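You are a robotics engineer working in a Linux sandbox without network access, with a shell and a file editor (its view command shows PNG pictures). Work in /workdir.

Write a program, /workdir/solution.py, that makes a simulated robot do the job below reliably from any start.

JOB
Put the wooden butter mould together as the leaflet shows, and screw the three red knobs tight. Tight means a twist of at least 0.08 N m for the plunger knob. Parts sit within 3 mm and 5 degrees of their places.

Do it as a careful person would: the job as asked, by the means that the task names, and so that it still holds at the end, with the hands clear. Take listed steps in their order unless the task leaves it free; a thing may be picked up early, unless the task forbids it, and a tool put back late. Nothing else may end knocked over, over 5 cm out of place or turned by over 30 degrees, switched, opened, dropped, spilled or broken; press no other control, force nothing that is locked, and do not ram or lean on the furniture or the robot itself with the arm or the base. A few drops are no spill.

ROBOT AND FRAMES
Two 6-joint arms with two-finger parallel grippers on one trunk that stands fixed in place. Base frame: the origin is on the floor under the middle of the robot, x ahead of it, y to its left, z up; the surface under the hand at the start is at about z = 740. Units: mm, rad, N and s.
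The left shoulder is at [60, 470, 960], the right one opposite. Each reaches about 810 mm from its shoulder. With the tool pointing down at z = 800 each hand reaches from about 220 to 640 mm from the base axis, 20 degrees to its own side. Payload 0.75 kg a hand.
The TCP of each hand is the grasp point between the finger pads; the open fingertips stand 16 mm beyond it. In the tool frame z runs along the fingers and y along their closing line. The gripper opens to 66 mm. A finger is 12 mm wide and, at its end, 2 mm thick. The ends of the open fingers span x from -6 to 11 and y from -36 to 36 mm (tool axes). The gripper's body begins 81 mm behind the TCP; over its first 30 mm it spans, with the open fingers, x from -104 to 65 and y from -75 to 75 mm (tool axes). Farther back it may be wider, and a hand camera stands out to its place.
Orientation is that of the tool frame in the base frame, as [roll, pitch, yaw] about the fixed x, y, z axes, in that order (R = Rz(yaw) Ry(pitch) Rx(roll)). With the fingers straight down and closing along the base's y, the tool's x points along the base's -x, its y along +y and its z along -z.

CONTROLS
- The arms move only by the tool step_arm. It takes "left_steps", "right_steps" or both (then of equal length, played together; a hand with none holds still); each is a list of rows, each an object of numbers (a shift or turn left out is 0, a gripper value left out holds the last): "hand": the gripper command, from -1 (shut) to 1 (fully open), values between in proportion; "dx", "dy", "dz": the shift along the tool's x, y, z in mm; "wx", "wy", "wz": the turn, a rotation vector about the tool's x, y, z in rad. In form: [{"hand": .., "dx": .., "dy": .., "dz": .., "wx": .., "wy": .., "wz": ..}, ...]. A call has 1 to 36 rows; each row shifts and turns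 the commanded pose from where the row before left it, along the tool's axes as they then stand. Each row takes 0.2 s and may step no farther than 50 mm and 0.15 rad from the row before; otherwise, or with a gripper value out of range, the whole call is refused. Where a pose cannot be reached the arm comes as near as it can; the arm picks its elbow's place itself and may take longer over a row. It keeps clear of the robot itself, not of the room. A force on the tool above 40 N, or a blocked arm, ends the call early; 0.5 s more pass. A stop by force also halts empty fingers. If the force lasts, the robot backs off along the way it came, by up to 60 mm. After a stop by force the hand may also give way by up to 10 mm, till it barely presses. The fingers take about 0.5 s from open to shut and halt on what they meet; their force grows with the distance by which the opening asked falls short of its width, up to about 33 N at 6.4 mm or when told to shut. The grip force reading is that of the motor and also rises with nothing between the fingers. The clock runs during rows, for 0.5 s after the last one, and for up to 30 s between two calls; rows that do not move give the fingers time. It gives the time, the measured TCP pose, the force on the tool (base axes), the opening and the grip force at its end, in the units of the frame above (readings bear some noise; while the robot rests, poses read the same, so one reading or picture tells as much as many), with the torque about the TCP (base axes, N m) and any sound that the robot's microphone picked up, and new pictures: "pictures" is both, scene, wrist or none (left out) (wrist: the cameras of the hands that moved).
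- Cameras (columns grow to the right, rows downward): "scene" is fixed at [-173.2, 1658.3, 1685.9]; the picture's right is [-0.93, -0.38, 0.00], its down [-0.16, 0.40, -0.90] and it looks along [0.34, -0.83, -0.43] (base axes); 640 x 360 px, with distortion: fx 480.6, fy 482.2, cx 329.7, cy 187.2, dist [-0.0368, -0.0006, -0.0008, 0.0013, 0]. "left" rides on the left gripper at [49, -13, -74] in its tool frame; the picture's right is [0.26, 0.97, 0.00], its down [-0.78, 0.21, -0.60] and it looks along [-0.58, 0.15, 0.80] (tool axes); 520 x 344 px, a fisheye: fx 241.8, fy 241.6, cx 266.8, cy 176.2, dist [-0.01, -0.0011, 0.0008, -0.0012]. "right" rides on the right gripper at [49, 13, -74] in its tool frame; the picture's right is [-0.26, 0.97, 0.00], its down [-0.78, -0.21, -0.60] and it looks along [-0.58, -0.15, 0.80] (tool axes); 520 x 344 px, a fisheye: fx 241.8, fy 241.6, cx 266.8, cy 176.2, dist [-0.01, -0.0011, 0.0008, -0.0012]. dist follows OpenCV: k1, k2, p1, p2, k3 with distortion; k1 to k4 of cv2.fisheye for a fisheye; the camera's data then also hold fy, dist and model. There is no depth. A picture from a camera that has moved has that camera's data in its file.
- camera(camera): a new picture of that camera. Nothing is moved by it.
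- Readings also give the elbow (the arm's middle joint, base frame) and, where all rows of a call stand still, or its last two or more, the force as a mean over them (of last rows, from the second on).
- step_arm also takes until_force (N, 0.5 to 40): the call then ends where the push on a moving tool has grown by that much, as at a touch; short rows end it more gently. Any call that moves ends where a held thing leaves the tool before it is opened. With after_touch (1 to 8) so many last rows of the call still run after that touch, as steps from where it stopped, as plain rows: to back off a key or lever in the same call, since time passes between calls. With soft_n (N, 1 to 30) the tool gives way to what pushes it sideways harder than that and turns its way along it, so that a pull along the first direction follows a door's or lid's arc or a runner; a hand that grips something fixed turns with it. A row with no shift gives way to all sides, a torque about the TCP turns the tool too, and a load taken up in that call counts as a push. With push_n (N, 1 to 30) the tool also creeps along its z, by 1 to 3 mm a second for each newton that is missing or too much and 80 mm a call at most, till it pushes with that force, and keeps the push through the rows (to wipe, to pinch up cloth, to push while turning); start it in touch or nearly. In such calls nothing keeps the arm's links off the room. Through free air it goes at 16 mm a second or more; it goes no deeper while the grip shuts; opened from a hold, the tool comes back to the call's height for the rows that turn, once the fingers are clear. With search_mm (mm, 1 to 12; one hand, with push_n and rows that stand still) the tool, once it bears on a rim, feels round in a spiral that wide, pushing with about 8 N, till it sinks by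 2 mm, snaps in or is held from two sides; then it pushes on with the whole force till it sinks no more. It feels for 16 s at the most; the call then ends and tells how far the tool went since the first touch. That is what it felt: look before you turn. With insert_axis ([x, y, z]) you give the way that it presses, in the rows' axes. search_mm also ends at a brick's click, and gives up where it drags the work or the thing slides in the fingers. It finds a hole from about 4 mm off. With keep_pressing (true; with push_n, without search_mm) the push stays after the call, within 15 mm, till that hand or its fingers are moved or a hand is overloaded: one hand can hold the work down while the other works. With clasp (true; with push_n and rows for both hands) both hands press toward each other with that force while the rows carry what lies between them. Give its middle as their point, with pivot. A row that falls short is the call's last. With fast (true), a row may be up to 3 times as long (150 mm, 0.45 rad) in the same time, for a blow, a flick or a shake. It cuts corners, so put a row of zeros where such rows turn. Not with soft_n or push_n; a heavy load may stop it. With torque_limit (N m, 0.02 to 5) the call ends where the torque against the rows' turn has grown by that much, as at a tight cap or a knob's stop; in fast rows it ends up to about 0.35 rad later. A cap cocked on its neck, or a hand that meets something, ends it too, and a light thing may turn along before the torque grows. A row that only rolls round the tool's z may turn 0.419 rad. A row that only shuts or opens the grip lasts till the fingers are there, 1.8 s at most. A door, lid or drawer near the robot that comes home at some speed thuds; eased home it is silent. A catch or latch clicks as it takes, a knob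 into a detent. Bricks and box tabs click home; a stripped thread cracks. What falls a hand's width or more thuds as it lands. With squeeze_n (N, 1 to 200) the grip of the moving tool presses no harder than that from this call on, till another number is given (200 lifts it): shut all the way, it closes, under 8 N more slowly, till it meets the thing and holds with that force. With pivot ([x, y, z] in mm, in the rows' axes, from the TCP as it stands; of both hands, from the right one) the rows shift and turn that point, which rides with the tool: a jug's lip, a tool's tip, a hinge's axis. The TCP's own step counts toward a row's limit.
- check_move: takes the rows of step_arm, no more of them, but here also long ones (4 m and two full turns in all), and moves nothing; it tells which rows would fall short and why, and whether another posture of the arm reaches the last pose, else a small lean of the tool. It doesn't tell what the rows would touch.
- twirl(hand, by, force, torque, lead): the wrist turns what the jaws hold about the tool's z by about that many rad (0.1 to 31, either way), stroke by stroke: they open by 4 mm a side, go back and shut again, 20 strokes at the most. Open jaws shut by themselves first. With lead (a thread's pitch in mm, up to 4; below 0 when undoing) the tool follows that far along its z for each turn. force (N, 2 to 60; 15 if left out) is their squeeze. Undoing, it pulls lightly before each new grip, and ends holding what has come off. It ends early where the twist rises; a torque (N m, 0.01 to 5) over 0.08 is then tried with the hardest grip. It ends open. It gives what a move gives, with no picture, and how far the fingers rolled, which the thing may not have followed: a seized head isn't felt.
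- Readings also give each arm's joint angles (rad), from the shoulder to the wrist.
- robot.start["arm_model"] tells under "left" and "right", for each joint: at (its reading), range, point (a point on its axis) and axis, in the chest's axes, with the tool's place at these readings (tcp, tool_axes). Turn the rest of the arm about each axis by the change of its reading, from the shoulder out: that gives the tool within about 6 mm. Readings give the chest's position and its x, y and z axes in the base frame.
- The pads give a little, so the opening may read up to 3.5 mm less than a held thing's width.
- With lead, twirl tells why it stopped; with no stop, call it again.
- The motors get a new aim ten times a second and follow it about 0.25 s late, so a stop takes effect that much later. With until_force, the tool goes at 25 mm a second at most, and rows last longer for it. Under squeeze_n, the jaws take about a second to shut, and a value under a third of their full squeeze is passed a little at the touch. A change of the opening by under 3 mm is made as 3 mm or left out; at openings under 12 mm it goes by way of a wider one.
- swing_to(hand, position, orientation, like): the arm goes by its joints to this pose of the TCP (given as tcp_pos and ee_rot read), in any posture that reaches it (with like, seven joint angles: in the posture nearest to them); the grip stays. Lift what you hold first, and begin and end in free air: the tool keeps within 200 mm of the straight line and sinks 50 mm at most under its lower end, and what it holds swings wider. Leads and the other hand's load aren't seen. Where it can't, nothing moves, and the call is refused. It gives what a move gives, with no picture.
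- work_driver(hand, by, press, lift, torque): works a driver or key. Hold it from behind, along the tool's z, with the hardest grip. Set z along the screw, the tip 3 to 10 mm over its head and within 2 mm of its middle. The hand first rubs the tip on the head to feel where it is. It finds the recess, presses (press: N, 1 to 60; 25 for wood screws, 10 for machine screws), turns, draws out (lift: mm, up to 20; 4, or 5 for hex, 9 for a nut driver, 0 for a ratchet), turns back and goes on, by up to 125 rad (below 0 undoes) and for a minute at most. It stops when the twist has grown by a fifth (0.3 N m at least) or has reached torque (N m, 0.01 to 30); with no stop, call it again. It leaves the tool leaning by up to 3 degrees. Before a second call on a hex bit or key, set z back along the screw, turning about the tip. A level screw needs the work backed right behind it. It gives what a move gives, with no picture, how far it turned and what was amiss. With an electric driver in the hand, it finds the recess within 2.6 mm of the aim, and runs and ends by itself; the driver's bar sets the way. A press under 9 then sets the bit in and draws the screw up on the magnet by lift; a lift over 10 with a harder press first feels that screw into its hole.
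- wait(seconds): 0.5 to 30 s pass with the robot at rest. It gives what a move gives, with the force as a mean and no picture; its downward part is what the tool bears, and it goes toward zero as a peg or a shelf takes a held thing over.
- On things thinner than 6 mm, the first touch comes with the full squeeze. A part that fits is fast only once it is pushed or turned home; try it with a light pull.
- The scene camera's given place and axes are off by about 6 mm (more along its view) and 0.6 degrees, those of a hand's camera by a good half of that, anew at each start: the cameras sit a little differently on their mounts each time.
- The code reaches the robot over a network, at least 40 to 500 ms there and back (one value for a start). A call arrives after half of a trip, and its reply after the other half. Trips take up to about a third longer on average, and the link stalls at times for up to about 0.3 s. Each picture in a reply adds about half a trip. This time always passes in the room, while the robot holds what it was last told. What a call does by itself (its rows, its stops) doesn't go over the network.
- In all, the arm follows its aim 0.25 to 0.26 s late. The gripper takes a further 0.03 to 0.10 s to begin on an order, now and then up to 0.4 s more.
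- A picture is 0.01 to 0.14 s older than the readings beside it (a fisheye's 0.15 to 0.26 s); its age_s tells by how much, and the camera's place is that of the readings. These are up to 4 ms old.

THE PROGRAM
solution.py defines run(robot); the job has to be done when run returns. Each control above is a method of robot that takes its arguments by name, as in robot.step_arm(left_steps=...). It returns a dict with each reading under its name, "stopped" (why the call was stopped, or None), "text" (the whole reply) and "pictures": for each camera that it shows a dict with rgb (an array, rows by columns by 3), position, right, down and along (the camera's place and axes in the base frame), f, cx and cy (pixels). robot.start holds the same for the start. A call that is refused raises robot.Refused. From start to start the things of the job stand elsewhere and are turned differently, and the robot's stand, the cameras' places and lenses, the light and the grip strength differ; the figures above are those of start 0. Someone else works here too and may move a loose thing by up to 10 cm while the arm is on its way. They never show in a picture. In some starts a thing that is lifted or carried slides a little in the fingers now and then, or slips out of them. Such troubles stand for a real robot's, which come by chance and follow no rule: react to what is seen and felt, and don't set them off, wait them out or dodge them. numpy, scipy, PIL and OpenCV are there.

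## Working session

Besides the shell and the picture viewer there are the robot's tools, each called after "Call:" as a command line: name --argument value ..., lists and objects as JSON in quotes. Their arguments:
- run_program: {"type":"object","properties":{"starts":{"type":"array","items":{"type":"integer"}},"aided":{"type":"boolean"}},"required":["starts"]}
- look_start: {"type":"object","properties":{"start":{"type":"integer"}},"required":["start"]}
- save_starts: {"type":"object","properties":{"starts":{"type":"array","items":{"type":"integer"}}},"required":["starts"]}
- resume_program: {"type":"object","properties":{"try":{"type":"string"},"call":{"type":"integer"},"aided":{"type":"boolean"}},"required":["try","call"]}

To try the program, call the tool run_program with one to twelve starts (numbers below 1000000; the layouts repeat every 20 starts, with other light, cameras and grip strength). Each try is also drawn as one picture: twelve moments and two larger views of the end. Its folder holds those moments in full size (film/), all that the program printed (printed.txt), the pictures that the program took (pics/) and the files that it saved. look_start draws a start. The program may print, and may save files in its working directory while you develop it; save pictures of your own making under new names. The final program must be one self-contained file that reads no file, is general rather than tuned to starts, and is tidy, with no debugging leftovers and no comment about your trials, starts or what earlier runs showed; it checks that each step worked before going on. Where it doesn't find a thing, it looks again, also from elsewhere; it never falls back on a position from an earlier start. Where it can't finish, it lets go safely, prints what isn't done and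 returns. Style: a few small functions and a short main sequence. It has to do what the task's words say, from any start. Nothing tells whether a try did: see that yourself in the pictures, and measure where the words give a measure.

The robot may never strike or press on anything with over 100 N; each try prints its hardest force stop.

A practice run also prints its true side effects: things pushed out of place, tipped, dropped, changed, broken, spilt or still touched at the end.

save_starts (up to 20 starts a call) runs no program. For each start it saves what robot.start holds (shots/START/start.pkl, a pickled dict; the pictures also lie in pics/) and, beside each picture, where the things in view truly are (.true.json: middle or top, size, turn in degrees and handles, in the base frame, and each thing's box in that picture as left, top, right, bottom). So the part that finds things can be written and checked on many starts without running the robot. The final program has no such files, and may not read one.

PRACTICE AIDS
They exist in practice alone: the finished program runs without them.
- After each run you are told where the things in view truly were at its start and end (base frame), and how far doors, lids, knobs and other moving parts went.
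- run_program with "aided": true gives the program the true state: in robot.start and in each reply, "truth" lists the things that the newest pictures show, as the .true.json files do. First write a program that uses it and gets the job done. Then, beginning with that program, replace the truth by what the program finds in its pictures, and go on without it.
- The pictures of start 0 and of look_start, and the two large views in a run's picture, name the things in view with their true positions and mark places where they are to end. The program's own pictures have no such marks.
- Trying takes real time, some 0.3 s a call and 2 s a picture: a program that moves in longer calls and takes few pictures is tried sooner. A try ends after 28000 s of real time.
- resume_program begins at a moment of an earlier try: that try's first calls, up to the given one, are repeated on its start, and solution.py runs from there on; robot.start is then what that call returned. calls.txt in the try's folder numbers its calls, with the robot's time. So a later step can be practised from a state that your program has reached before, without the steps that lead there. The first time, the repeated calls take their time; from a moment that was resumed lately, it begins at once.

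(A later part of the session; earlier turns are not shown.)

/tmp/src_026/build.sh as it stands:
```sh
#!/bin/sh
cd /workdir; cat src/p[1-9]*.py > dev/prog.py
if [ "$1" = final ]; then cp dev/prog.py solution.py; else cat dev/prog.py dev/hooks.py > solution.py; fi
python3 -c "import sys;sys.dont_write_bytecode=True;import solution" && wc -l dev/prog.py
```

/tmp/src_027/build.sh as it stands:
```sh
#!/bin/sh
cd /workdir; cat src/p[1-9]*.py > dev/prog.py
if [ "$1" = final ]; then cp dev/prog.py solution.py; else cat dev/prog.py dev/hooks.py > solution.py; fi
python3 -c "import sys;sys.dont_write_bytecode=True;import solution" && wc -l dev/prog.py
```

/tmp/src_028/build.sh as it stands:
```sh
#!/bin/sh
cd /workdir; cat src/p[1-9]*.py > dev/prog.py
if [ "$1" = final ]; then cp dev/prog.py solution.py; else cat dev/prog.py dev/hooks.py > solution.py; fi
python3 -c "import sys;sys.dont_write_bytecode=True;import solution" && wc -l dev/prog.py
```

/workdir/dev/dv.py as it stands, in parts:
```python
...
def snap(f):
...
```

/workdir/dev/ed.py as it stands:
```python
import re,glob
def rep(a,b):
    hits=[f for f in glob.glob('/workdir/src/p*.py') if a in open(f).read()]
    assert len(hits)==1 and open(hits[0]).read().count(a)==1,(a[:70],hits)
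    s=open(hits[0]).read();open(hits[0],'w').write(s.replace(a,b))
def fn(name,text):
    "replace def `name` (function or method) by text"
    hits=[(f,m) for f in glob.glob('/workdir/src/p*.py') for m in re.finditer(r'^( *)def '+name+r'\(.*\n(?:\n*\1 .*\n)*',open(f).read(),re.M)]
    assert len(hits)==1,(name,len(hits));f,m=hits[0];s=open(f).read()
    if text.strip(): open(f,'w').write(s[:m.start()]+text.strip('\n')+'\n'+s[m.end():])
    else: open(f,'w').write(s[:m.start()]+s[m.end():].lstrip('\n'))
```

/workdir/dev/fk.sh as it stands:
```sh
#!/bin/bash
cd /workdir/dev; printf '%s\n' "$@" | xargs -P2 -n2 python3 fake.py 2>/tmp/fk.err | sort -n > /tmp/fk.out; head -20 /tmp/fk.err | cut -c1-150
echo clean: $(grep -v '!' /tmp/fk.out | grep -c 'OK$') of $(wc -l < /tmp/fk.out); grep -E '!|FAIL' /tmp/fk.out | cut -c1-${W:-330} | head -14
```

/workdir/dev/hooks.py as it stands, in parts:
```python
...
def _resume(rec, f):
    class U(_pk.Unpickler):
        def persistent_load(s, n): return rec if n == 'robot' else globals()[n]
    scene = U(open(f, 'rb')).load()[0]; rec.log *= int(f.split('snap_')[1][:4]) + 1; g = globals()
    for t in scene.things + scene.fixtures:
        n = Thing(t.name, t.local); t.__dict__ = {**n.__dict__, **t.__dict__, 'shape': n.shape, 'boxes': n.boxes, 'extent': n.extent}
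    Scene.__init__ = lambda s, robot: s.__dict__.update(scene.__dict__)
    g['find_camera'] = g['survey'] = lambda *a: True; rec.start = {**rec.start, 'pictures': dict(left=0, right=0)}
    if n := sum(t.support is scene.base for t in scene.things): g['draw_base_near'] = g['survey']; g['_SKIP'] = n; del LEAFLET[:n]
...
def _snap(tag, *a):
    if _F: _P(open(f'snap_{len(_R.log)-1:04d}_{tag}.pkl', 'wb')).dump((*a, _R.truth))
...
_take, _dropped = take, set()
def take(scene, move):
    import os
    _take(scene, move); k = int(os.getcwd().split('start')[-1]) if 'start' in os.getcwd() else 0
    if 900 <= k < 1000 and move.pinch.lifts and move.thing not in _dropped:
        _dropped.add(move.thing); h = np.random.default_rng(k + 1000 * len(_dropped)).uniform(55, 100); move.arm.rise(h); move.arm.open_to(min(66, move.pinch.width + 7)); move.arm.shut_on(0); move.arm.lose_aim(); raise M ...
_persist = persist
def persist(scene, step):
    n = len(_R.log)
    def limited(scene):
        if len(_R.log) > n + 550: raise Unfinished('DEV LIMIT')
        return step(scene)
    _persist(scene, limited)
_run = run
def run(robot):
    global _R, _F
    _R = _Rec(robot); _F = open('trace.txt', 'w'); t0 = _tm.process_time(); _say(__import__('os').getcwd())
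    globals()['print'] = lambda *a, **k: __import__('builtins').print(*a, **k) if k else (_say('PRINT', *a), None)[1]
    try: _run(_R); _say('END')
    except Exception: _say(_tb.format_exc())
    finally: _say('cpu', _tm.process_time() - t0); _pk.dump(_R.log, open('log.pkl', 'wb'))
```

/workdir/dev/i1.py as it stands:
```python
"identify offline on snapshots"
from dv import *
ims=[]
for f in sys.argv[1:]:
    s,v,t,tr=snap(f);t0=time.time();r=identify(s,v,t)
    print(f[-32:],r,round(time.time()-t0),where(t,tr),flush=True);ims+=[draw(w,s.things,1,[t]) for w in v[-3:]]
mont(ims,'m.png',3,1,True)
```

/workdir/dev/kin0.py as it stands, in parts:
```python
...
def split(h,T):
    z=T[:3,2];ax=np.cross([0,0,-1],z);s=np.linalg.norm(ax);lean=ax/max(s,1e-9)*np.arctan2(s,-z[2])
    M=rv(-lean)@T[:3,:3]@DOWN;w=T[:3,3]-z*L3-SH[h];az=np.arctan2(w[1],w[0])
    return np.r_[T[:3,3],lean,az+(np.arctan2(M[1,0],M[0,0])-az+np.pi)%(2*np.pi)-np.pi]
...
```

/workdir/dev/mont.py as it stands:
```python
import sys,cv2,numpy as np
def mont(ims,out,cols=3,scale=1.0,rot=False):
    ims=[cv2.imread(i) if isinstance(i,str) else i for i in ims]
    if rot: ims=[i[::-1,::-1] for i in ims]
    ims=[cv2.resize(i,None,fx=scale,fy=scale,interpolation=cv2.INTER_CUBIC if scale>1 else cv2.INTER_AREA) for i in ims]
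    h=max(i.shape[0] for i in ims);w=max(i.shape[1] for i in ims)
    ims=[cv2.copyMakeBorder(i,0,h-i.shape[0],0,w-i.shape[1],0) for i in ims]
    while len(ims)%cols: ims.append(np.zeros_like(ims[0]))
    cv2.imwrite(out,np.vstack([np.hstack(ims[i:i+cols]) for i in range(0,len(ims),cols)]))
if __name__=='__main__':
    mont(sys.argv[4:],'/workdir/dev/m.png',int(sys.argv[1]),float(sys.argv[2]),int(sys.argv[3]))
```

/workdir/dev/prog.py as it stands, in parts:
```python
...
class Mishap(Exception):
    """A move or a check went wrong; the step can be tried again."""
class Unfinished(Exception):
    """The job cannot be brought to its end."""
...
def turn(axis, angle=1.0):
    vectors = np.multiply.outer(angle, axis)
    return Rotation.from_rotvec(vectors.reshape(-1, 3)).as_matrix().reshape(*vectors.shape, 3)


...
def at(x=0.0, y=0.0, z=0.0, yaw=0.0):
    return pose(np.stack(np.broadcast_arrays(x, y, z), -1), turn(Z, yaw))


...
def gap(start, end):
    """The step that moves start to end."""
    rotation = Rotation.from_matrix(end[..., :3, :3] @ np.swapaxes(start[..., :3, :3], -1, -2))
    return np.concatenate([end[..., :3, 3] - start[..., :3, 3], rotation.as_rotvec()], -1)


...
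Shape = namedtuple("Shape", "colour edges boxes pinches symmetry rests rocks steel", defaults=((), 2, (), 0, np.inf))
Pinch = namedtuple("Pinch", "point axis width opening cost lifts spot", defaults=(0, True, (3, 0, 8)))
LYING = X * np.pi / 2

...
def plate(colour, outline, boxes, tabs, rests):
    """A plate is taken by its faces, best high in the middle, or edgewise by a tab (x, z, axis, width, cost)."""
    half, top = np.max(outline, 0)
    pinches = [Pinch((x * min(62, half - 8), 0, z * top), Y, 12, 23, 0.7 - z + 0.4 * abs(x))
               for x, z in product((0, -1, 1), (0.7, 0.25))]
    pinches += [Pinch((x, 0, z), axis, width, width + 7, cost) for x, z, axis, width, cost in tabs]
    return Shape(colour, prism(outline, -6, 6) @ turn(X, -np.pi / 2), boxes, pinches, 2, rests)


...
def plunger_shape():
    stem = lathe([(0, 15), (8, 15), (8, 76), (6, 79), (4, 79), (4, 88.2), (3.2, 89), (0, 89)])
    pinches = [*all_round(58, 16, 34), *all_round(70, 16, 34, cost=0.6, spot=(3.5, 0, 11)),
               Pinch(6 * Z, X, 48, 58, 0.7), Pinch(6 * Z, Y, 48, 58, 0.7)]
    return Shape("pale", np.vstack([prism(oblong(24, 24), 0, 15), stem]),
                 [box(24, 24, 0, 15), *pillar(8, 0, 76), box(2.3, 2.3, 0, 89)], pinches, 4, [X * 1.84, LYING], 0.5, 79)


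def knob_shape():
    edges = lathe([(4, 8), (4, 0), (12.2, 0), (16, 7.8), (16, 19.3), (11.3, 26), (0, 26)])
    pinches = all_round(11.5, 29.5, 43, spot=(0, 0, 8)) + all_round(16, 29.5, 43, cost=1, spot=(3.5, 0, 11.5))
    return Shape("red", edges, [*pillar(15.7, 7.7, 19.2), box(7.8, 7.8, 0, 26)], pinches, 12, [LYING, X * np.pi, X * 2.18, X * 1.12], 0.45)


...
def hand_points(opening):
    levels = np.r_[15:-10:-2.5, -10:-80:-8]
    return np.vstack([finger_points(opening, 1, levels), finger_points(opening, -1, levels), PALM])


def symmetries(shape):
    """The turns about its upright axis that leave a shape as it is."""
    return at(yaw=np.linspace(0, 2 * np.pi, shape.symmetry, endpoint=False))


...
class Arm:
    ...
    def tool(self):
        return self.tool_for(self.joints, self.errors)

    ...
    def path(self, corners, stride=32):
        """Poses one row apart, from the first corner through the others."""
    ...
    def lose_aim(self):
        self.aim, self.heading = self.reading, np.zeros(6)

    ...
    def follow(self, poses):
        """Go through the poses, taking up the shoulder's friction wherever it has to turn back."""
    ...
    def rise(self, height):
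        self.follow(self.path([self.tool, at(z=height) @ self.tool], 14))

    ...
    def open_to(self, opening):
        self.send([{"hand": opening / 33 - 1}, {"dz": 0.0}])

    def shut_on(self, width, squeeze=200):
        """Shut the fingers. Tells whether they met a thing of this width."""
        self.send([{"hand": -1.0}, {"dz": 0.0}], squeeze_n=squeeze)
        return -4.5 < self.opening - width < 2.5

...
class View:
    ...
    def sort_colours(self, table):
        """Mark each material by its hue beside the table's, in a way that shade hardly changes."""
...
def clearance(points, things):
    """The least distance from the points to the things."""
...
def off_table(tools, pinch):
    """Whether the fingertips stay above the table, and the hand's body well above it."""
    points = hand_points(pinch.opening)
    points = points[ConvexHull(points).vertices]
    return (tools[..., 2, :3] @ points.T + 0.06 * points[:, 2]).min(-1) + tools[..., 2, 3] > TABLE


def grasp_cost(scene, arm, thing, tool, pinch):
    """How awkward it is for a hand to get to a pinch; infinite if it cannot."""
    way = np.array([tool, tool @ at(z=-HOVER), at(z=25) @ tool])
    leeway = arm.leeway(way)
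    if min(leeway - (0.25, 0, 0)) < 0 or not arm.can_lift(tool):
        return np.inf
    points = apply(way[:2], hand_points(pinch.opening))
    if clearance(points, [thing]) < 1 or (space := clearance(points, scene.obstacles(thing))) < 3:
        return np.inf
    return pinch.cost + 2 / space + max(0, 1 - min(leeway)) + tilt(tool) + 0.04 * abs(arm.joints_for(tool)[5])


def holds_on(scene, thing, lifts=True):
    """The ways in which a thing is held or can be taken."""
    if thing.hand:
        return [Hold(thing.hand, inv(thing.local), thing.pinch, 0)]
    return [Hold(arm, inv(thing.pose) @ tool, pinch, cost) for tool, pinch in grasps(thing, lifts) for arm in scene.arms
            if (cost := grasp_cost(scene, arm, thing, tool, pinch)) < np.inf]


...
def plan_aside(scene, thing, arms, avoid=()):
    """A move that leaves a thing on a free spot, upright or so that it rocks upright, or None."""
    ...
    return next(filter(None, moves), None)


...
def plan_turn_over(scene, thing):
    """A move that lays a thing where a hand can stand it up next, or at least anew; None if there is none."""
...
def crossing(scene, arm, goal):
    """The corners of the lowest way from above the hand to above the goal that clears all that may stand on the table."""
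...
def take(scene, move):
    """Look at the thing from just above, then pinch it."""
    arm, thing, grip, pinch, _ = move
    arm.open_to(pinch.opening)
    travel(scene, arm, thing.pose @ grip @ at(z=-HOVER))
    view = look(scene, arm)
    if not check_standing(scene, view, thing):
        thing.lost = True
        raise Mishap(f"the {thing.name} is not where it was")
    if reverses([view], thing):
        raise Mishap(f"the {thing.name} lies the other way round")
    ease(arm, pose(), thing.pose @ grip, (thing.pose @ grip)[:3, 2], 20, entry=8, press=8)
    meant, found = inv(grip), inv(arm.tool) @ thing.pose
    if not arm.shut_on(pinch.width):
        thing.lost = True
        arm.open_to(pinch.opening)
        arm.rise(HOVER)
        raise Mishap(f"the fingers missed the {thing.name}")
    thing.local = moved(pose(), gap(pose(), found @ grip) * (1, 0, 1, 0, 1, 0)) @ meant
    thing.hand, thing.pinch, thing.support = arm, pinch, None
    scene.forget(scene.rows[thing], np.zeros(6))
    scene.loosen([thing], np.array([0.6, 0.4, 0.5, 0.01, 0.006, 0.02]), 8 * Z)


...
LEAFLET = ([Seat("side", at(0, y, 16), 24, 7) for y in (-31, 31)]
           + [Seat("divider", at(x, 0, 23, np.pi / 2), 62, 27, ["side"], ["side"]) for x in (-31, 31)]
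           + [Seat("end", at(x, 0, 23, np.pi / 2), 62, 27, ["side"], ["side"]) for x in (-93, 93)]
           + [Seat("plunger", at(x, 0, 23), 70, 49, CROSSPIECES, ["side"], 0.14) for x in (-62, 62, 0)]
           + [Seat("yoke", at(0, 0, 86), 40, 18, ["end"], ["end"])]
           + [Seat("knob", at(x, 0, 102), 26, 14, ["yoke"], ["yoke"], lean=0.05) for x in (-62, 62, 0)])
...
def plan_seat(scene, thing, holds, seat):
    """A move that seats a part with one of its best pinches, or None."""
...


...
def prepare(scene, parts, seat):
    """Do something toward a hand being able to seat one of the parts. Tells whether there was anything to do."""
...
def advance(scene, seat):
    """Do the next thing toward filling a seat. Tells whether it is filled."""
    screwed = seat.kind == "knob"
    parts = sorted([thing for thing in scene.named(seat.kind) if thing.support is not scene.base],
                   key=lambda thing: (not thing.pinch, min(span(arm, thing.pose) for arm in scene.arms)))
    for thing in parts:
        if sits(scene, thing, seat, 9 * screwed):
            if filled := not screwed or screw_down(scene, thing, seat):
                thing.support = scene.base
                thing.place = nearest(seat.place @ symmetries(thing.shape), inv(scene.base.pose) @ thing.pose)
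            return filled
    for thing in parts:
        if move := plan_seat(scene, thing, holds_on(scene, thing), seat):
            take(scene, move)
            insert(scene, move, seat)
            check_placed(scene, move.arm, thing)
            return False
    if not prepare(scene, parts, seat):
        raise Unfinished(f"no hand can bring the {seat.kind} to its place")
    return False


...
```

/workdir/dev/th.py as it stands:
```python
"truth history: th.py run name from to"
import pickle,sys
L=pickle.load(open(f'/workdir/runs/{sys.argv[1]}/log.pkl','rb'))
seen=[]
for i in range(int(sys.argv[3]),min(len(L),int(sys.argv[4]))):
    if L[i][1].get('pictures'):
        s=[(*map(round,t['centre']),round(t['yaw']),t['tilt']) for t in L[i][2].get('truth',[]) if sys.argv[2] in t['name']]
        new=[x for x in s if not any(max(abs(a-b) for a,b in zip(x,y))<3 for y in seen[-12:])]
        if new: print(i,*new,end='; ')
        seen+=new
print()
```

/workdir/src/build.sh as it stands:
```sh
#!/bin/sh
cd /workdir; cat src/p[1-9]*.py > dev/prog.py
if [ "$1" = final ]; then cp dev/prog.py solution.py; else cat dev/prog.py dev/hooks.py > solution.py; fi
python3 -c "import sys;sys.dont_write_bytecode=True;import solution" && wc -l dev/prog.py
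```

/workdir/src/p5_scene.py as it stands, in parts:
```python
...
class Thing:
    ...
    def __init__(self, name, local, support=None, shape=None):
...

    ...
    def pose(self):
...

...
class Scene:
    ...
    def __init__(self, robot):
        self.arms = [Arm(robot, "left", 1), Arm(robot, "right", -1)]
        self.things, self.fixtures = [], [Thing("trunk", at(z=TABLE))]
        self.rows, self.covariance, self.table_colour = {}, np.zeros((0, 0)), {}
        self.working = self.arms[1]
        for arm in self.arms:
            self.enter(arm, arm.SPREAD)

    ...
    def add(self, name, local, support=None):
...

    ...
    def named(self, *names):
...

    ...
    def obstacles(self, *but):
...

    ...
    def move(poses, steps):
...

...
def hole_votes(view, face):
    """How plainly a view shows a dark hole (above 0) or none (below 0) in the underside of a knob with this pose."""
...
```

```bash
cd /workdir/dev; cat > k10.py <<'E'
from dv import *
Q=[];cr=prog.credible;prog.credible=lambda *a:(Q.append(a),cr(*a))[1]
for f in sorted(glob.glob('/tmp/rp/02[78]_start[34][071]/snap*check_[sh]*.pkl')):
    a=snap(f);s,v,t=a[:3]
    if t.name not in('knob','plunger') or 'held' in f and t.name!='knob':continue
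    d=dict(v.__dict__);v.__init__(v.arm,v.lens);v.__dict__.update(d);v.sort_colours(s.table_colour[v.arm]);Q.clear()
    r=(check_held if 'held' in f else check_standing)(s,v,t)
    print(f[17:19],f[25:29],f[36:37],t.name[:2],int(r),np.array(Q[0][:2]),*([round(1e4*hole_votes(v,t.pose@pose(26*Z,turn(X,np.pi))),2)] if t.name=='knob' else []),end='; ')
E
R=../runs; python3 k10.py; echo; ls $R/02[678]*/snap*_id_{plunger,side,end,divider,yoke}.pkl | grep -v -e start24 -e snap_004 -e start908 > /tmp/l; wc -l /tmp/l; split -n l/2 /tmp/l /tmp/l_; (timeout 560 python3 i1.py $(cat /tmp/l_aa) > /tmp/a.txt 2>&1 & timeout 560 python3 i1.py $(cat /tmp/l_ab) > /tmp/b.txt 2>&1; wait); cat /tmp/a.txt /tmp/b.txt | sed -E 's/.*(art[0-9]+|t?[0-9]{3})\/snap_/\1 /; s/ at .*//; s/_id_/ /; s/.pkl//' | cut -c1-100
```

```text
41 0436 s pl 1 [0.69 0.9 ]; 41 0486 s pl 1 [0.69 0.88]; 41 0539 s pl 1 [0.7  0.92]; 41 0696 s kn 1 [0.63 0.98] -0.31; 41 0716 h kn 1 [0.65 0.97] -0.68; 41 0825 s kn 1 [0.64 0.98] -0.33; 41 0847 h kn 1 [0.69 0.97] -0.52; 41 0990 s kn 1 [0.69 0.95] -0.0; 41 1010 h kn 1 [0.73 0.97] -0.0; 41 1023 s kn 1 [0.64 0.98] -0.32; 41 1045 h kn 1 [0.62 0.97] -0.66; 41 1060 h kn 1 [0.63 0.97] -0.67; 41 1075 h kn 1 [0.66 0.97] -0.67; 41 1093 h kn 1 [0.66 0.97] -0.67; 30 0436 s pl 1 [0.67 0.92]; 30 0485 s pl 1 [0.68 0.82]; 30 0536 s pl 1 [0.7  0.99]; 30 0577 s pl 1 [0.68 0.87]; 30 0762 s kn 1 [0.68 0.98] -0.39; 30 0779 h kn 1 [0.66 0.97] -0.67; 30 0897 s kn 1 [0.67 0.98] -0.38; 30 0917 h kn 1 [0.61 0.97] -0.65; 30 1040 s kn 1 [0.67 0.98] -0.19; 30 1060 h kn 1 [0.65 0.97] -0.19; 30 1079 s kn 1 [0.65 0.98] -0.38; 30 1097 h kn 1 [0.61 0.97] -0.68; 31 0809 h kn 1 [0.68 0.96] -0.64; 31 0932 h kn 1 [0.63 0.96] -0.67; 31 1057 h kn 1 [0.64 0.97] -0.33; 31 1096 h kn 1 [0.64 0.96] -0.69; 37 0469 s pl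 1 [0.69 0.88]; 37 0527 s pl 1 [0.61 0.85]; 37 0573 s pl 1 [0.7  0.92]; 37 0717 s kn 1 [0.61 0.98] -0.45; 37 0737 h kn 1 [0.58 0.97] -0.81; 37 0762 h kn 1 [0.55 0.97] -0.81; 37 0780 h kn 1 [0.59 0.97] -0.8; 37 0800 h kn 1 [0.59 0.97] -0.82; 37 0931 s kn 1 [0.64 0.98] -0.36; 37 0957 h kn 1 [0.6  0.97] -0.58; 37 0968 s kn 1 [0.69 0.98] -0.19; 37 0974 s kn 1 [0.61 0.98] -0.42; 37 0995 h kn 1 [0.56 0.97] -0.81; 37 1015 h kn 1 [0.57 0.97] -0.8; 37 1158 s kn 0 [0.15 0.03] -0.0; 37 1183 s kn 1 [0.64 0.96] -0.0; 37 1203 h kn 1 [0.64 0.88] -0.0; 37 1236 s kn 1 [0.67 0.98] -0.29; 37 1255 h kn 1 [0.61 0.97] -0.54; 
73 /tmp/l
art17 0277 end True 6 err [ 3.08  1.69 -0.51] tilt 158/158 yaw -41/139.0
art20 0056 plunger True 4 err [-0.48  4.49 -0.5 ] tilt 0/0 yaw 134/43.0
art20 0066 plunger True 5 err [-1.64  5.54 -0.5 ] tilt 0/0 yaw 133/43.0
art20 0527 plunger True 6 err [-2.11  5.86 -0.47] tilt 0/0 yaw 133/43.0
art20 0619 plunger False 3 err [433.22 232.   -24.45] tilt 0/0 yaw -140/-29.0
art20 0662 plunger True 28 err [-1.73  0.1  -0.44] tilt 0/0 yaw -113/157.0
art20 0741 yoke True 8 err [-1.3   2.83 -0.32] tilt 2/0 yaw 81/81.0
art22 0516 yoke True 7 err [-4.17 -6.9  -0.1 ] tilt 0/0 yaw 85/86.0
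art23 0682 yoke True 8 err [-2.72  3.35 -0.1 ] tilt 0/0 yaw 94/-87.0
art33 0524 yoke True 8 err [-3.45  0.58 -0.1 ] tilt 0/0 yaw -126/-126.0
art47 0549 plunger True 9 err [-0.16 -0.17  0.09] tilt 105/105 yaw -153/117.0
art47 0580 plunger True 8 err [-1.64  3.2  -1.16] tilt 0/0 yaw -80/10.0
art15 0626 plunger True 7 err [ 1.57 -0.64 -1.3 ] tilt 0/0 yaw -145/-55.0
art15 0730 yoke True 10 err [ 1.88 -0.03 -0.35] tilt 0/0 yaw 82/-98.0
art16 0788 yoke True 7 err [1.38 2.85 0.25] tilt 2/0 yaw -93/-93.0
art16 0827 yoke True 8 err [2.02 3.11 0.39] tilt 0/0 yaw -94/-95.0
art18 0719 yoke True 7 err [ 4.47 -0.3  -0.1 ] tilt 0/0 yaw 99/-81.0
art19 0679 yoke True 9 err [-1.49 -1.08 -0.1 ] tilt 0/0 yaw -72/108.0
art40 0110 plunger True 9 err [ 0.17  3.17 -0.5 ] tilt 0/0 yaw -49/130.0
art40 0806 yoke True 8 err [ 1.73  0.36 -0.1 ] tilt 0/0 yaw -99/81.0
/workdir/dev/dv.py:29: RuntimeWarning: invalid value encountered in arccos
  return f"err {c-u['centre']} tilt {np.degrees(np.arccos(t.pose[2,2])):.0f}/{u['tilt']} yaw {np.deg
art41 0633 yoke True 7 err [-0.15  1.05 -0.1 ] tilt nan/0 yaw 107/-73.0
art43 0110 plunger True 9 err [-5.74  9.61 -0.5 ] tilt 0/0 yaw -150/29.0
art43 0199 plunger True 7 err [-7.04  7.34 -0.5 ] tilt 0/0 yaw 97/-84.0
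art43 0770 yoke True 6 err [-4.29  7.27 -0.1 ] tilt 0/0 yaw 93/-87.0
art23 0110 plunger True 7 err [-4.2  5.7 -0.5] tilt 0/0 yaw 120/29.0
art23 0799 yoke True 8 err [-3.61  5.13 -0.1 ] tilt 0/0 yaw -87/-87.0
art23 0838 yoke True 8 err [-4.45  4.74 -0.42] tilt 0/0 yaw 94/-86.0
art29 0514 plunger True 8 err [-2.05 -2.72 -0.5 ] tilt 0/0 yaw 91/1.0
art29 0726 yoke True 10 err [-2.41 -3.74  0.44] tilt 0/0 yaw 79/-101.0
art30 0642 yoke True 8 err [-2.3  -1.61 -0.1 ] tilt 0/0 yaw 70/70.0
art30 0693 yoke True 7 err [-2.76 -1.15 -0.1 ] tilt 0/0 yaw 70/70.0
art31 0708 yoke True 10 err [-6.88  4.34 -0.1 ] tilt 0/0 yaw 99/-81.0
art32 0607 plunger True 7 err [-0.56  4.63 -0.5 ] tilt 0/0 yaw 110/19.0
art32 0793 yoke True 8 err [ 0.24  4.25 -0.1 ] tilt 0/0 yaw -76/-77.0
art37 0325 divider True 6 err [-0.11  0.6   0.66] tilt 0/0 yaw -175/-175.0
art37 0665 yoke True 8 err [-0.3   1.56 -0.1 ] tilt 0/0 yaw -131/49.0
art67 0491 plunger True 7 err [-1.22  2.29 -0.5 ] tilt 0/0 yaw -90/-90.0
902 0198 side True 6 err [ 1.77 -2.1  -2.25] tilt 0/0 yaw -83/-83.0
902 0280 side True 6 err [ 3.72 -4.12 -0.4 ] tilt 0/0 yaw 97/-83.0
902 0371 divider True 7 err [-1.32 -2.97 -2.07] tilt 0/0 yaw -104/-104.0
902 0528 divider True 6 err [-2.6  -2.55  0.07] tilt 0/0 yaw -105/-104.0
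902 0613 end True 9 err [-3.22 -2.51 -1.57] tilt 0/0 yaw -105/-104.0
902 0697 end True 6 err [-2.57 -3.81  0.63] tilt 7/7 yaw 74/-106.0
902 0789 plunger True 7 err [ 1.38 -1.37 -1.13] tilt 0/0 yaw 36/-53.0
902 0889 plunger True 9 err [-0.93 -2.54 -0.25] tilt 0/0 yaw -159/-68.0
902 0985 plunger True 7 err [ 2.13 -4.97 -0.41] tilt 0/0 yaw -112/-22.0
902 1088 yoke True 6 err [-4.08 -5.42  0.56] tilt 1/0 yaw 85/85.0
902 1130 yoke True 7 err [-3.43 -5.63  0.19] tilt 0/0 yaw -96/84.0
905 0194 side True 7 err [ 2.21 -1.86  0.81] tilt 115/115 yaw -91/-91.0
905 0236 side True 8 err [ 4.25 -2.41 -0.19] tilt 0/0 yaw -92/-92.0
905 0336 side True 9 err [ 5.69 -1.34  0.06] tilt 90/90 yaw -150/-149.0
905 0459 divider False 9 err [ 0.45 -1.56 63.66] tilt 0/0 yaw -66/-66.0
905 0565 divider True 36 err [ 0.51 -2.7   0.81] tilt 0/0 yaw -66/-66.0
905 0652 divider True 8 err [ 1.22 -2.26  0.65] tilt 0/0 yaw 114/-66.0
905 0741 end True 8 err [ 1.57 -1.99  0.84] tilt 1/0 yaw -66/-66.0
905 0826 end False 9 err [-30.5  -17.3  102.15] tilt 1/112 yaw -66/-66.0
905 0878 end True 10 err [ 0.73 -2.   -0.58] tilt 90/90 yaw 122/-58.0
905 1014 plunger True 7 err [ 4.14 -2.34 -0.84] tilt 0/0 yaw 156/66.0
905 1104 plunger True 7 err [ 2.77 -2.   -0.98] tilt 0/0 yaw -11/79.0
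905 1191 plunger True 9 err [ 3.6  -2.62 -1.12] tilt 0/0 yaw -105/-15.0
905 1306 yoke True 10 err [ 2.57 -1.76 -0.1 ] tilt 0/0 yaw 101/-79.0
905 1351 yoke True 9 err [ 2.75 -1.43 -0.  ] tilt 0/0 yaw 101/-79.0
906 0181 side True 9 err [ 7.33 -1.83  0.34] tilt 0/0 yaw 91/-88.0
906 0259 side True 8 err [ 7.47 -2.45  1.1 ] tilt 18/19 yaw 92/-88.0
906 0350 divider True 6 err [ 2.67 -3.01  0.44] tilt 1/0 yaw 101/-78.0
906 0445 divider True 8 err [ 2.59 -3.38 -2.47] tilt 0/0 yaw 101/-78.0
906 0530 end True 9 err [ 2.81 -3.38 -0.27] tilt 20/20 yaw -81/-80.0
906 0619 end True 8 err [ 2.38 -2.96 -1.71] tilt 0/0 yaw -79/-78.0
906 0711 plunger True 7 err [ 7.91 -2.93 -0.29] tilt 0/0 yaw -60/-150.0
906 0806 plunger True 7 err [ 6.62 -1.92 -0.29] tilt 85/84 yaw -135/-134.0
906 0849 plunger True 7 err [ 7.41 -2.1   0.45] tilt 105/105 yaw -173/-82.0
906 1063 yoke True 7 err [ 3.56 -4.11 -0.1 ] tilt 0/0 yaw 87/87.0
906 1106 yoke True 9 err [ 3.76 -4.19 -0.14] tilt 0/0 yaw -93/87.0
```

```bash
cd /workdir/dev; cat p9.py mc.py | head -120
```

```text
from dv import *
from collections import Counter
def why(s,t):
    C=Counter()
    for tool,pinch in grasps(t,True):
        for arm in s.arms:
            above=tool@at(z=-HOVER);pts=apply(np.array([tool,above]),hand_points(pinch.opening))
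            if tilt(tool)>1.06:continue
            if min(arm.leeway(np.array([tool,above,at(z=25)@tool]))-(.25,0,0))<0:r='reach'
            elif apply(tool,PALM)[:,2].min()<TABLE+8:r='palm'
            elif clearance(pts,[t])<1:r='self'
            else:
                c,n=min((clearance(pts,[o]),o.name) for o in s.obstacles(t));r='OK' if c>3 else f'{n} {c:.0f}'
            C[arm.name,pinch.width,r]+=1
    print(t.name,t.pose[:3,3],dict(C))
if __name__=='__main__':
    s,i,truth=snap(sys.argv[1]);print([(t.name,t.pose[:2,3]) for t in s.fixtures])
    for t in s.named(LEAFLET[i].kind):
        if t.support is not s.base:why(s,t)
"Monte-Carlo of drops on the table in the dry run: mc.py K..."
import fake
from fake import *
rg=None;log=[];dropped={};state={}
def rest(t,P):
    u=P[2,:3]
    if t.name in('side','divider','end'):
        i=2 if abs(u[2])>.98 else 0 if abs(u[0])>.98 else 1;v=np.eye(3)[i]*np.sign(u[i])
    else:
        a=np.arccos(np.clip(u[2],-1,1));h=unit(u*(1,1,0))
        if t.name=='plunger':h=np.eye(3)[abs(h).argmax()]*np.sign(h[abs(h).argmax()]);a=0 if a<.85 else 1.84
        elif t.name=='knob':a=0 if a<.7 else np.pi/2 if a<2.1 else np.pi
        else:a=0 if a<1.3 else np.pi/2
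        v=h*np.sin(a)+Z*np.cos(a)
    w=P[:3,:3]@v;R=turn(unit(np.cross(w,Z)),np.arccos(np.clip(w[2],-1,1)))@P[:3,:3]
    Q=pose(P[:3,3],R);return at(z=TABLE-t.points(Q)[:,2].min())@Q
OR={'plate':[('F',X,np.pi/2),('F',X,-np.pi/2),('D',X,np.pi),('S',Y,np.pi/2)],'plunger':[('F',X,1.84),('E',X,1.57)],'knob':[('F',X,np.pi/2),('D',X,np.pi)],'yoke':[('E',X,np.pi/2),('U',X,0)]}
t0=prog.take;r0=prog.release;p0=prog.persist
def take(scene,m):
    t0(scene,m);t=m.thing
    if t in dropped:dropped[t][1]+=1
    elif m.pinch.lifts and t.name==state['kind'] and t.name in KINDS:
        o=OR.get(t.name,OR['plate']);o=o[:3] if t.name=='side' else o;tag,ax,an=o[rg.integers(len(o))];a=t.pose[:2,3];b=m.goal[:2,3]
        while True:
            P=at(*(a+(b-a)*rg.random()**2+rg.normal(0,55,2)),0,rg.uniform(0,6.28))@pose(rotation=turn(ax,an));P=at(z=TABLE-t.points(P)[:,2].min())@P
            if clearance(t.points(P),scene.obstacles(t))>0 and P[1,3]>-570:break
        t.hand=None;t.local=P;dropped[t]=[f'{t.name[:2]}{tag}({t.middle[0]:.0f},{t.middle[1]:.0f}):',0,''];m.arm.rise(60);raise Mishap('DROP')
def release(scene,t):
    r0(scene,t)
    if t.points(t.pose)[:,2].min()<TABLE+5:t.local=rest(t,t.local)
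def persist(scene,step):
    seat=getattr(step,'keywords',{}).get('seat');state.update(kind=seat and seat.kind);c=time.time()
    left=lambda:[t for t in scene.named(seat.kind) if t.support is not scene.base]
    try:
        if not seat or seat.kind in KINDS:return p0(scene,step)
        t=left()[0]
    except Unfinished as e:
        t=left()[0];keep=[a.robot for a in scene.arms];i=scene.things.index(t)
        for a in scene.arms:a.robot=None
        pickle.dump((scene,i),open(f'/tmp/mc_{state["k"]}_{i}.pkl','wb'));dropped.setdefault(t,[t.name,0,''])[2]=f'FAIL#{i}'+str(e)[:6]
        for a,b in zip(scene.arms,keep):a.robot=b
    t.hand=None;t.local=seat_poses(scene,seat)[0];t.support=scene.base;t.place=seat.place;t.lost=False
KINDS=os.environ.get('KINDS','side divider end plunger yoke knob').split()
fake._take=take;prog.release=release;prog.persist=persist
if __name__=='__main__':
    import io,contextlib
    for k in map(int,sys.argv[1:]):
        rg=np.random.default_rng(k);dropped.clear();c=time.time();state['k']=k
        with contextlib.redirect_stdout(io.StringIO()) as o:go(k%100,seed=k//100)
        print(k,round(time.time()-c),*["%s%d%s"%tuple(d) for d in dropped.values()],*[x[:50].strip() for x in o.getvalue().split('!') if 'DROP' not in x][1:3],flush=True)
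```

```bash
cd /workdir/src; PYTHONPATH=../dev python3 - <<'E'
from ed import *
rep('''    pinches += [Pinch((x, 0, z), axis, width, width + 7, cost) for x, z, axis, width, cost in tabs]
''','''    pinches += [Pinch((x, 0, z), axis, width, width + 7, cost + extra, spot=spot)
                for x, z, axis, width, cost in tabs for extra, spot in ((0, PADS), (0.8, TIPS))]
''')
rep('''Pinch = namedtuple("Pinch", "point axis width opening cost lifts spot", defaults=(0, True, (3, 0, 8)))
''','''PADS, TIPS = (3, 0, 8), (3.5, 0, 12)
Pinch = namedtuple("Pinch", "point axis width opening cost lifts spot", defaults=(0, True, PADS))
''')
rep('cost=0.6, spot=(3.5, 0, 11))','cost=0.6, spot=TIPS)')
rep('cost=1, spot=(3.5, 0, 11.5))','cost=1, spot=TIPS)')
rep('''    points = hand_points(pinch.opening)
    points = points[ConvexHull(points).vertices]
''','''    points = hand_corners(pinch.opening)
''')
rep('''def symmetries(''','''@cache
def hand_corners(opening):
    return hand_points(opening)[ConvexHull(hand_points(opening)).vertices]


def symmetries(''')
E
./build.sh; cd ../dev; python3 p9.py ../runs/028_start908/snap_0914_adv.pkl | cut -c1-900; python3 - <<'E'
from dv import *
s,i,tr=snap('../runs/028_start908/snap_0914_adv.pkl')
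for t in s.named('end'):
    if t.support is not s.base:
        print(len(holds_on(s,t)),bool(plan_aside(s,t,s.arms)),bool(plan_turn_over(s,t)), gap(pose(),t.pose))
E
```

```text
1755 dev/prog.py
[('trunk', array([0., 0.])), ('leaflet', array([870.79,  62.27]))]
end [ 628.62 -209.68  766.31] {('left', 21.6, 'reach'): 80, ('right', 21.6, 'self'): 8, ('right', 21.6, 'reach'): 70, ('right', 21.6, 'palm'): 2, ('left', 48.4, 'reach'): 92, ('right', 48.4, 'palm'): 2, ('right', 48.4, 'short rack -4'): 1, ('right', 48.4, 'short rack -1'): 4, ('right', 48.4, 'short rack -0'): 5, ('right', 48.4, 'short rack 0'): 7, ('right', 48.4, 'reach'): 58, ('right', 48.4, 'short rack 1'): 13, ('right', 48.4, 'short rack -10'): 2, ('left', 15.2, 'reach'): 184, ('right', 15.2, 'short rack -9'): 3, ('right', 15.2, 'short rack -3'): 1, ('right', 15.2, 'short rack -1'): 14, ('right', 15.2, 'reach'): 118, ('right', 15.2, 'short rack -0'): 11, ('right', 15.2, 'palm'): 3, ('right', 15.2, 'short rack 0'): 13, ('right', 15.2, 'short rack 1'): 16, ('right', 15.2, 'short rack -10'): 2, ('right', 15.2, 'short rack -4'): 1, ('right', 15.2, 'short rack 2'): 2}
0 False False [ 628.62 -209.68  766.31    1.51    1.22    0.92]
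```

```bash
cd /workdir/src; PYTHONPATH=../dev python3 - <<'E'
from ed import *
rep('''(space := clearance(points, scene.obstacles(thing))) < 3:
        return np.inf
    return pinch.cost + 2 / space + ''','''(space := clearance(points, scene.obstacles(thing))) < 3 - 1.3 * scene.impasses:
        return np.inf
    return pinch.cost + 3 / (space + 1.5) + ''')
rep('''        self.working = self.arms[1]
''','''        self.working, self.impasses = self.arms[1], 0
''')
rep('''    if not prepare(scene, parts, seat):
        raise Unfinished(f"no hand can bring the {seat.kind} to its place")
''','''    if not prepare(scene, parts, seat):
        parts[0].lost, scene.impasses = True, scene.impasses + 1
        raise (Mishap if scene.impasses < 4 else Unfinished)(f"no hand can bring the {seat.kind} to its place")
''')
rep('''    thing.hand, thing.pinch, thing.support = arm, pinch, None
''','''    thing.hand, thing.pinch, thing.support, scene.impasses = arm, pinch, None, 0
''')
rep('''"""How awkward it is for a hand to get to a pinch; infinite if it cannot."""''','''"""How awkward it is for a hand to get to a pinch; infinite if it cannot. After each impasse less room will do."""''')
E
./build.sh; cd ../dev;  python3 - <<'E'
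from dv import *
s,i,tr=snap('../runs/028_start908/snap_0914_adv.pkl')
for s.impasses in 1,2,3:
  for t in s.named('end'):
    if t.support is not s.base:
        print(len(holds_on(s,t)),bool(plan_aside(s,t,s.arms)),bool(plan_turn_over(s,t)), gap(pose(),t.pose))
E
sed -i 's/^    a=U(open(f,.rb.)).load();s=a\[0\]$/&;s.__dict__.setdefault("impasses",0)/' dv.py; sed -i "s/^    Scene.__init__ = lambda s, robot: s.__dict__.update(scene.__dict__)/    Scene.__init__ = lambda s, robot: s.__dict__.update({'impasses': 0, **scene.__dict__})/" hooks.py; cd ..; dev/tr.sh 028_start37 1183 1240 | grep -v ' l ' | cut -c1-130 | head -30; python3 dev/th.py 028_start37 knob 1150 1260
```

```text
1756 dev/prog.py
2 False True [ 628.62 -209.68  766.31    1.51    1.22    0.92]
36 False True [ 628.62 -209.68  766.31    1.51    1.22    0.92]
78 False True [ 628.62 -209.68  766.31    1.51    1.22    0.92]
[1183 t1641]   look right []
[1183 t1641]      m knob True [0.65 0.94 2.52] [ 3.13  0.06  0.    0.   -0.    0.36]
[1196 t1653]   eased 0.2 in 13 Fz 6.1 [0.18 0.75 0.91 0.34 0.61 0.48]
[1197 t1654]   took 30.3 [ 1.   -0.    0.16 -0.   -0.45  0.  ]
[1203 t1665]   look right []
[1205 t1667]   BLOCKED 5.7 in 2 Fz 5.7 [-0.75  0.45  5.66 -0.62 -0.03  0.21]
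[1205 t1667] release knob
[1208 t1672] locate knob
[1218 t1690]   look left ['knob']
[1224 t1700]   look left ['knob']
[1230 t1708]   look left ['knob']
[1230 t1708] identify knob
[1230 t1708]      m knob True [0.72 0.96 0.11] [-0.09  0.17 -0.28 -0.12  0.04 -1.25]
[1230 t1708]      m knob True [0.71 0.98 0.4 ] [ 0.35  0.17  0.05 -0.09 -0.1   0.78]
[1230 t1708]      m knob True [0.69 0.98 0.66] [-0.    0.27  0.08  0.1  -0.12 -1.35]
[1230 t1708]      m knob True [0.63 0.9  0.3 ] [ 4.32  0.55 -0.19  0.09  0.05 15.53]
[1230 t1708]      m knob True [0.58 0.95 3.71] [-1.12 -0.06 -1.16 -0.12 -0.11 -0.6 ]
[1230 t1708]      m knob True [0.54 0.95 1.11] [-0.17 -0.35 -0.57  0.06  0.03 -0.56]
[1230 t1708]      m knob True [0.72 0.89 0.06] [-1.16 -1.25 -0.17 -0.08  0.02  0.51]
[1230 t1708]      m knob True [0.72 0.96 1.38] [ 0.67  0.37  0.43  0.07 -0.02  3.86]
[1230 t1708]      m knob True [0.7  0.98 1.22] [ 0.01  0.37  0.26 -0.02 -0.05 -1.74]
[1230 t1708]      m knob True [0.72 0.95 1.44] [-1.57 -2.28 -4.   -0.16  0.69  0.04]
[1230 t1708]      m knob True [0.71 0.98 0.5 ] [ 0.53  0.17  0.21 -0.33 -0.65  0.03]
[1230 t1708]      m knob True [0.69 0.98 0.71] [-0.04  0.41  0.07  0.7  -0.07  0.1 ]
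[1230 t1708]      m knob True [0.69 0.98 0.83] [ 0.3   1.22 -3.42  0.82  0.06  0.02]
[1230 t1708]      m knob True [0.71 0.96 1.97] [-0.43 -1.16  2.65  1.04 -0.1  -0.29]
[1230 t1708]      m knob True [0.71 0.98 0.28] [ 0.22  0.1  -0.14  0.53 -0.36  0.04]
[1230 t1708]      m knob True [0.66 0.97 0.42] [-0.78 -1.12 -1.87 -0.32  1.23 -0.37]
[1230 t1708]      m knob True [0.69 0.98 1.36] [ 0.55  0.07  0.87 -2.18 -0.   -0.38]
[1230 t1708]      m knob True [0.65 0.98 1.07] [-0.16  0.42  0.44  0.23  0.27  0.21]
1158 (286, 44, 855, 174, 0) (658, -59, 753, 85, 0) (297, -80, 855, -162, 0); 1203 (438, 117, 771, 139, 1); 1218 (438, 118, 753, 139, 0); 1255 (292, -16, 877, 103, 1); 
```

```bash
cd /workdir; python3 - <<'E'
import re
s=open('dev/hooks.py').read()
s=s.replace('''    _take(scene, move); k = int(os.getcwd().split('start')[-1]) if 'start' in os.getcwd() else 0
    if 900 <= k < 1000 and move.pinch.lifts and move.thing not in _dropped:
        _dropped.add(move.thing); h = np.random.default_rng(k + 1000 * len(_dropped)).uniform(55, 100); move.arm.rise(h); move.arm.open_to(min(66, move.pinch.width + 7)); move.arm.shut_on(0); move.arm.lose_aim(); raise Mishap(f'FORCED DROP {h:.0f}')
''','''    _take(scene, move)
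    if 900 <= _K % 1000 < 1000 and move.pinch.lifts and move.thing not in _dropped:
        _dropped.add(move.thing); h = _G.uniform(55, 100); arm = move.arm
        if _G.random() < .3:
            c = crossing(scene, arm, at(z=30) @ move.goal @ move.grip); p = arm.path(c); h = c[0][2, 3] - arm.tool[2, 3]; arm.rise(h); arm.follow(p[:_G.integers(len(p)) + 1]); h = -h
        else: arm.rise(h)
        arm.open_to(min(66, move.pinch.width + 7)); arm.shut_on(0); arm.lose_aim(); raise Mishap(f'FORCED DROP {h:.0f}')
_K = int(__import__('os').getcwd().split('start')[-1]) if 'start' in __import__('os').getcwd() else 0
_G = np.random.default_rng(_K)
if 1900 <= _K < 2000:
    LEAFLET[:] = [s._replace() for s in LEAFLET[-3:] * 3]; _n = [0]
    def advance(scene, seat):
        knob = scene.named('knob')[_n[0] % 3]; _snap('adv', scene, 12); _dropped.update(t for t in scene.things if t is not knob)
        if move := plan_seat(scene, knob, holds_on(scene, knob), seat):
            if knob in _dropped: _n[0] += 1; _dropped.clear(); print('RECOVERED'); return True
            take(scene, move)
        if not prepare(scene, [knob], seat):
            knob.lost, scene.impasses = True, scene.impasses + 1; print('IMPASSE')
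            if scene.impasses > 3: _n[0] += 1; _dropped.clear(); scene.impasses = 0; return True
''')
open('dev/hooks.py','w').write(s)
E
src/build.sh; cd dev; ./fk.sh 0 1 2 3 4 5 2>&1 | tail -8 | cut -c1-200
```

```text
1756 dev/prog.py
  File "/workdir/dev/prog.py", line 1020, in reverses
clean: 0 of 6
0 0 25 379 1441 baL0~(309,-44,0) siL0 siL5 diR0 diR0 enR5 enR5 plL0 plL30_ plL15 plL60_ plL0 yoL20~ yoL0 knR0 FAIL AttributeError("'NoneType' object has no attribute 'camera'")
1 0 18 341 1305 baL0~(332,-20,27) siL0 siL0 diR0 diR0 enR0 enR15 plL20 plL20 plL25 yoL20~ yoL0 knR0 FAIL AttributeError("'NoneType' object has no attribute 'camera'")
2 0 17 352 1345 baL0~(341,-28,0) siL0 siL5 diR0 diR0 enR0 enR0 plL10 plR0 plL25 yoR10~ yoR0 knR0 FAIL AttributeError("'NoneType' object has no attribute 'camera'")
3 0 26 379 1504 baL0~(309,-41,36) siL5 siL0 diR0 diR10 enR20 enR30_ enR5 plL10 plL0 plL35_ plL0 yoL5~ yoL0 knR0 FAIL AttributeError("'NoneType' object has no attribute 'camera'")
4 0 20 343 1277 baL0~(344,-19,0) siL0 siL0 diR0 diR0 enR0 enR0 plL0 plL35_ plL10 plR45_ plR0 yoL0 knR0 FAIL AttributeError("'NoneType' object has no attribute 'camera'")
5 0 18 355 1360 baL0~(338,-36,22) siL0 siL25 diR0 diR0 enR5 enR5 plL10 plL0 plL20 yoR30~ yoL10 knR0 FAIL AttributeError("'NoneType' object has no attribute 'camera'")
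```

```bash
cd /workdir/dev; grep -n "prog.look" fake.py | cut -c1-200; sed -i '0,/prog.look *=/s//prog.reverses=lambda *a:False;prog.look=/' fake.py; ./fk.sh {0..19} 2>&1 | head -8 | cut -c1-200
```

```text
61:    prog.look=lambda *a:None;prog.check_standing=prog.check_held=prog.tighten=lambda *a:True;prog.identify=ident;prog.takes_thread=prog.goes_home;prog.run_down=st
clean: 20 of 20
```

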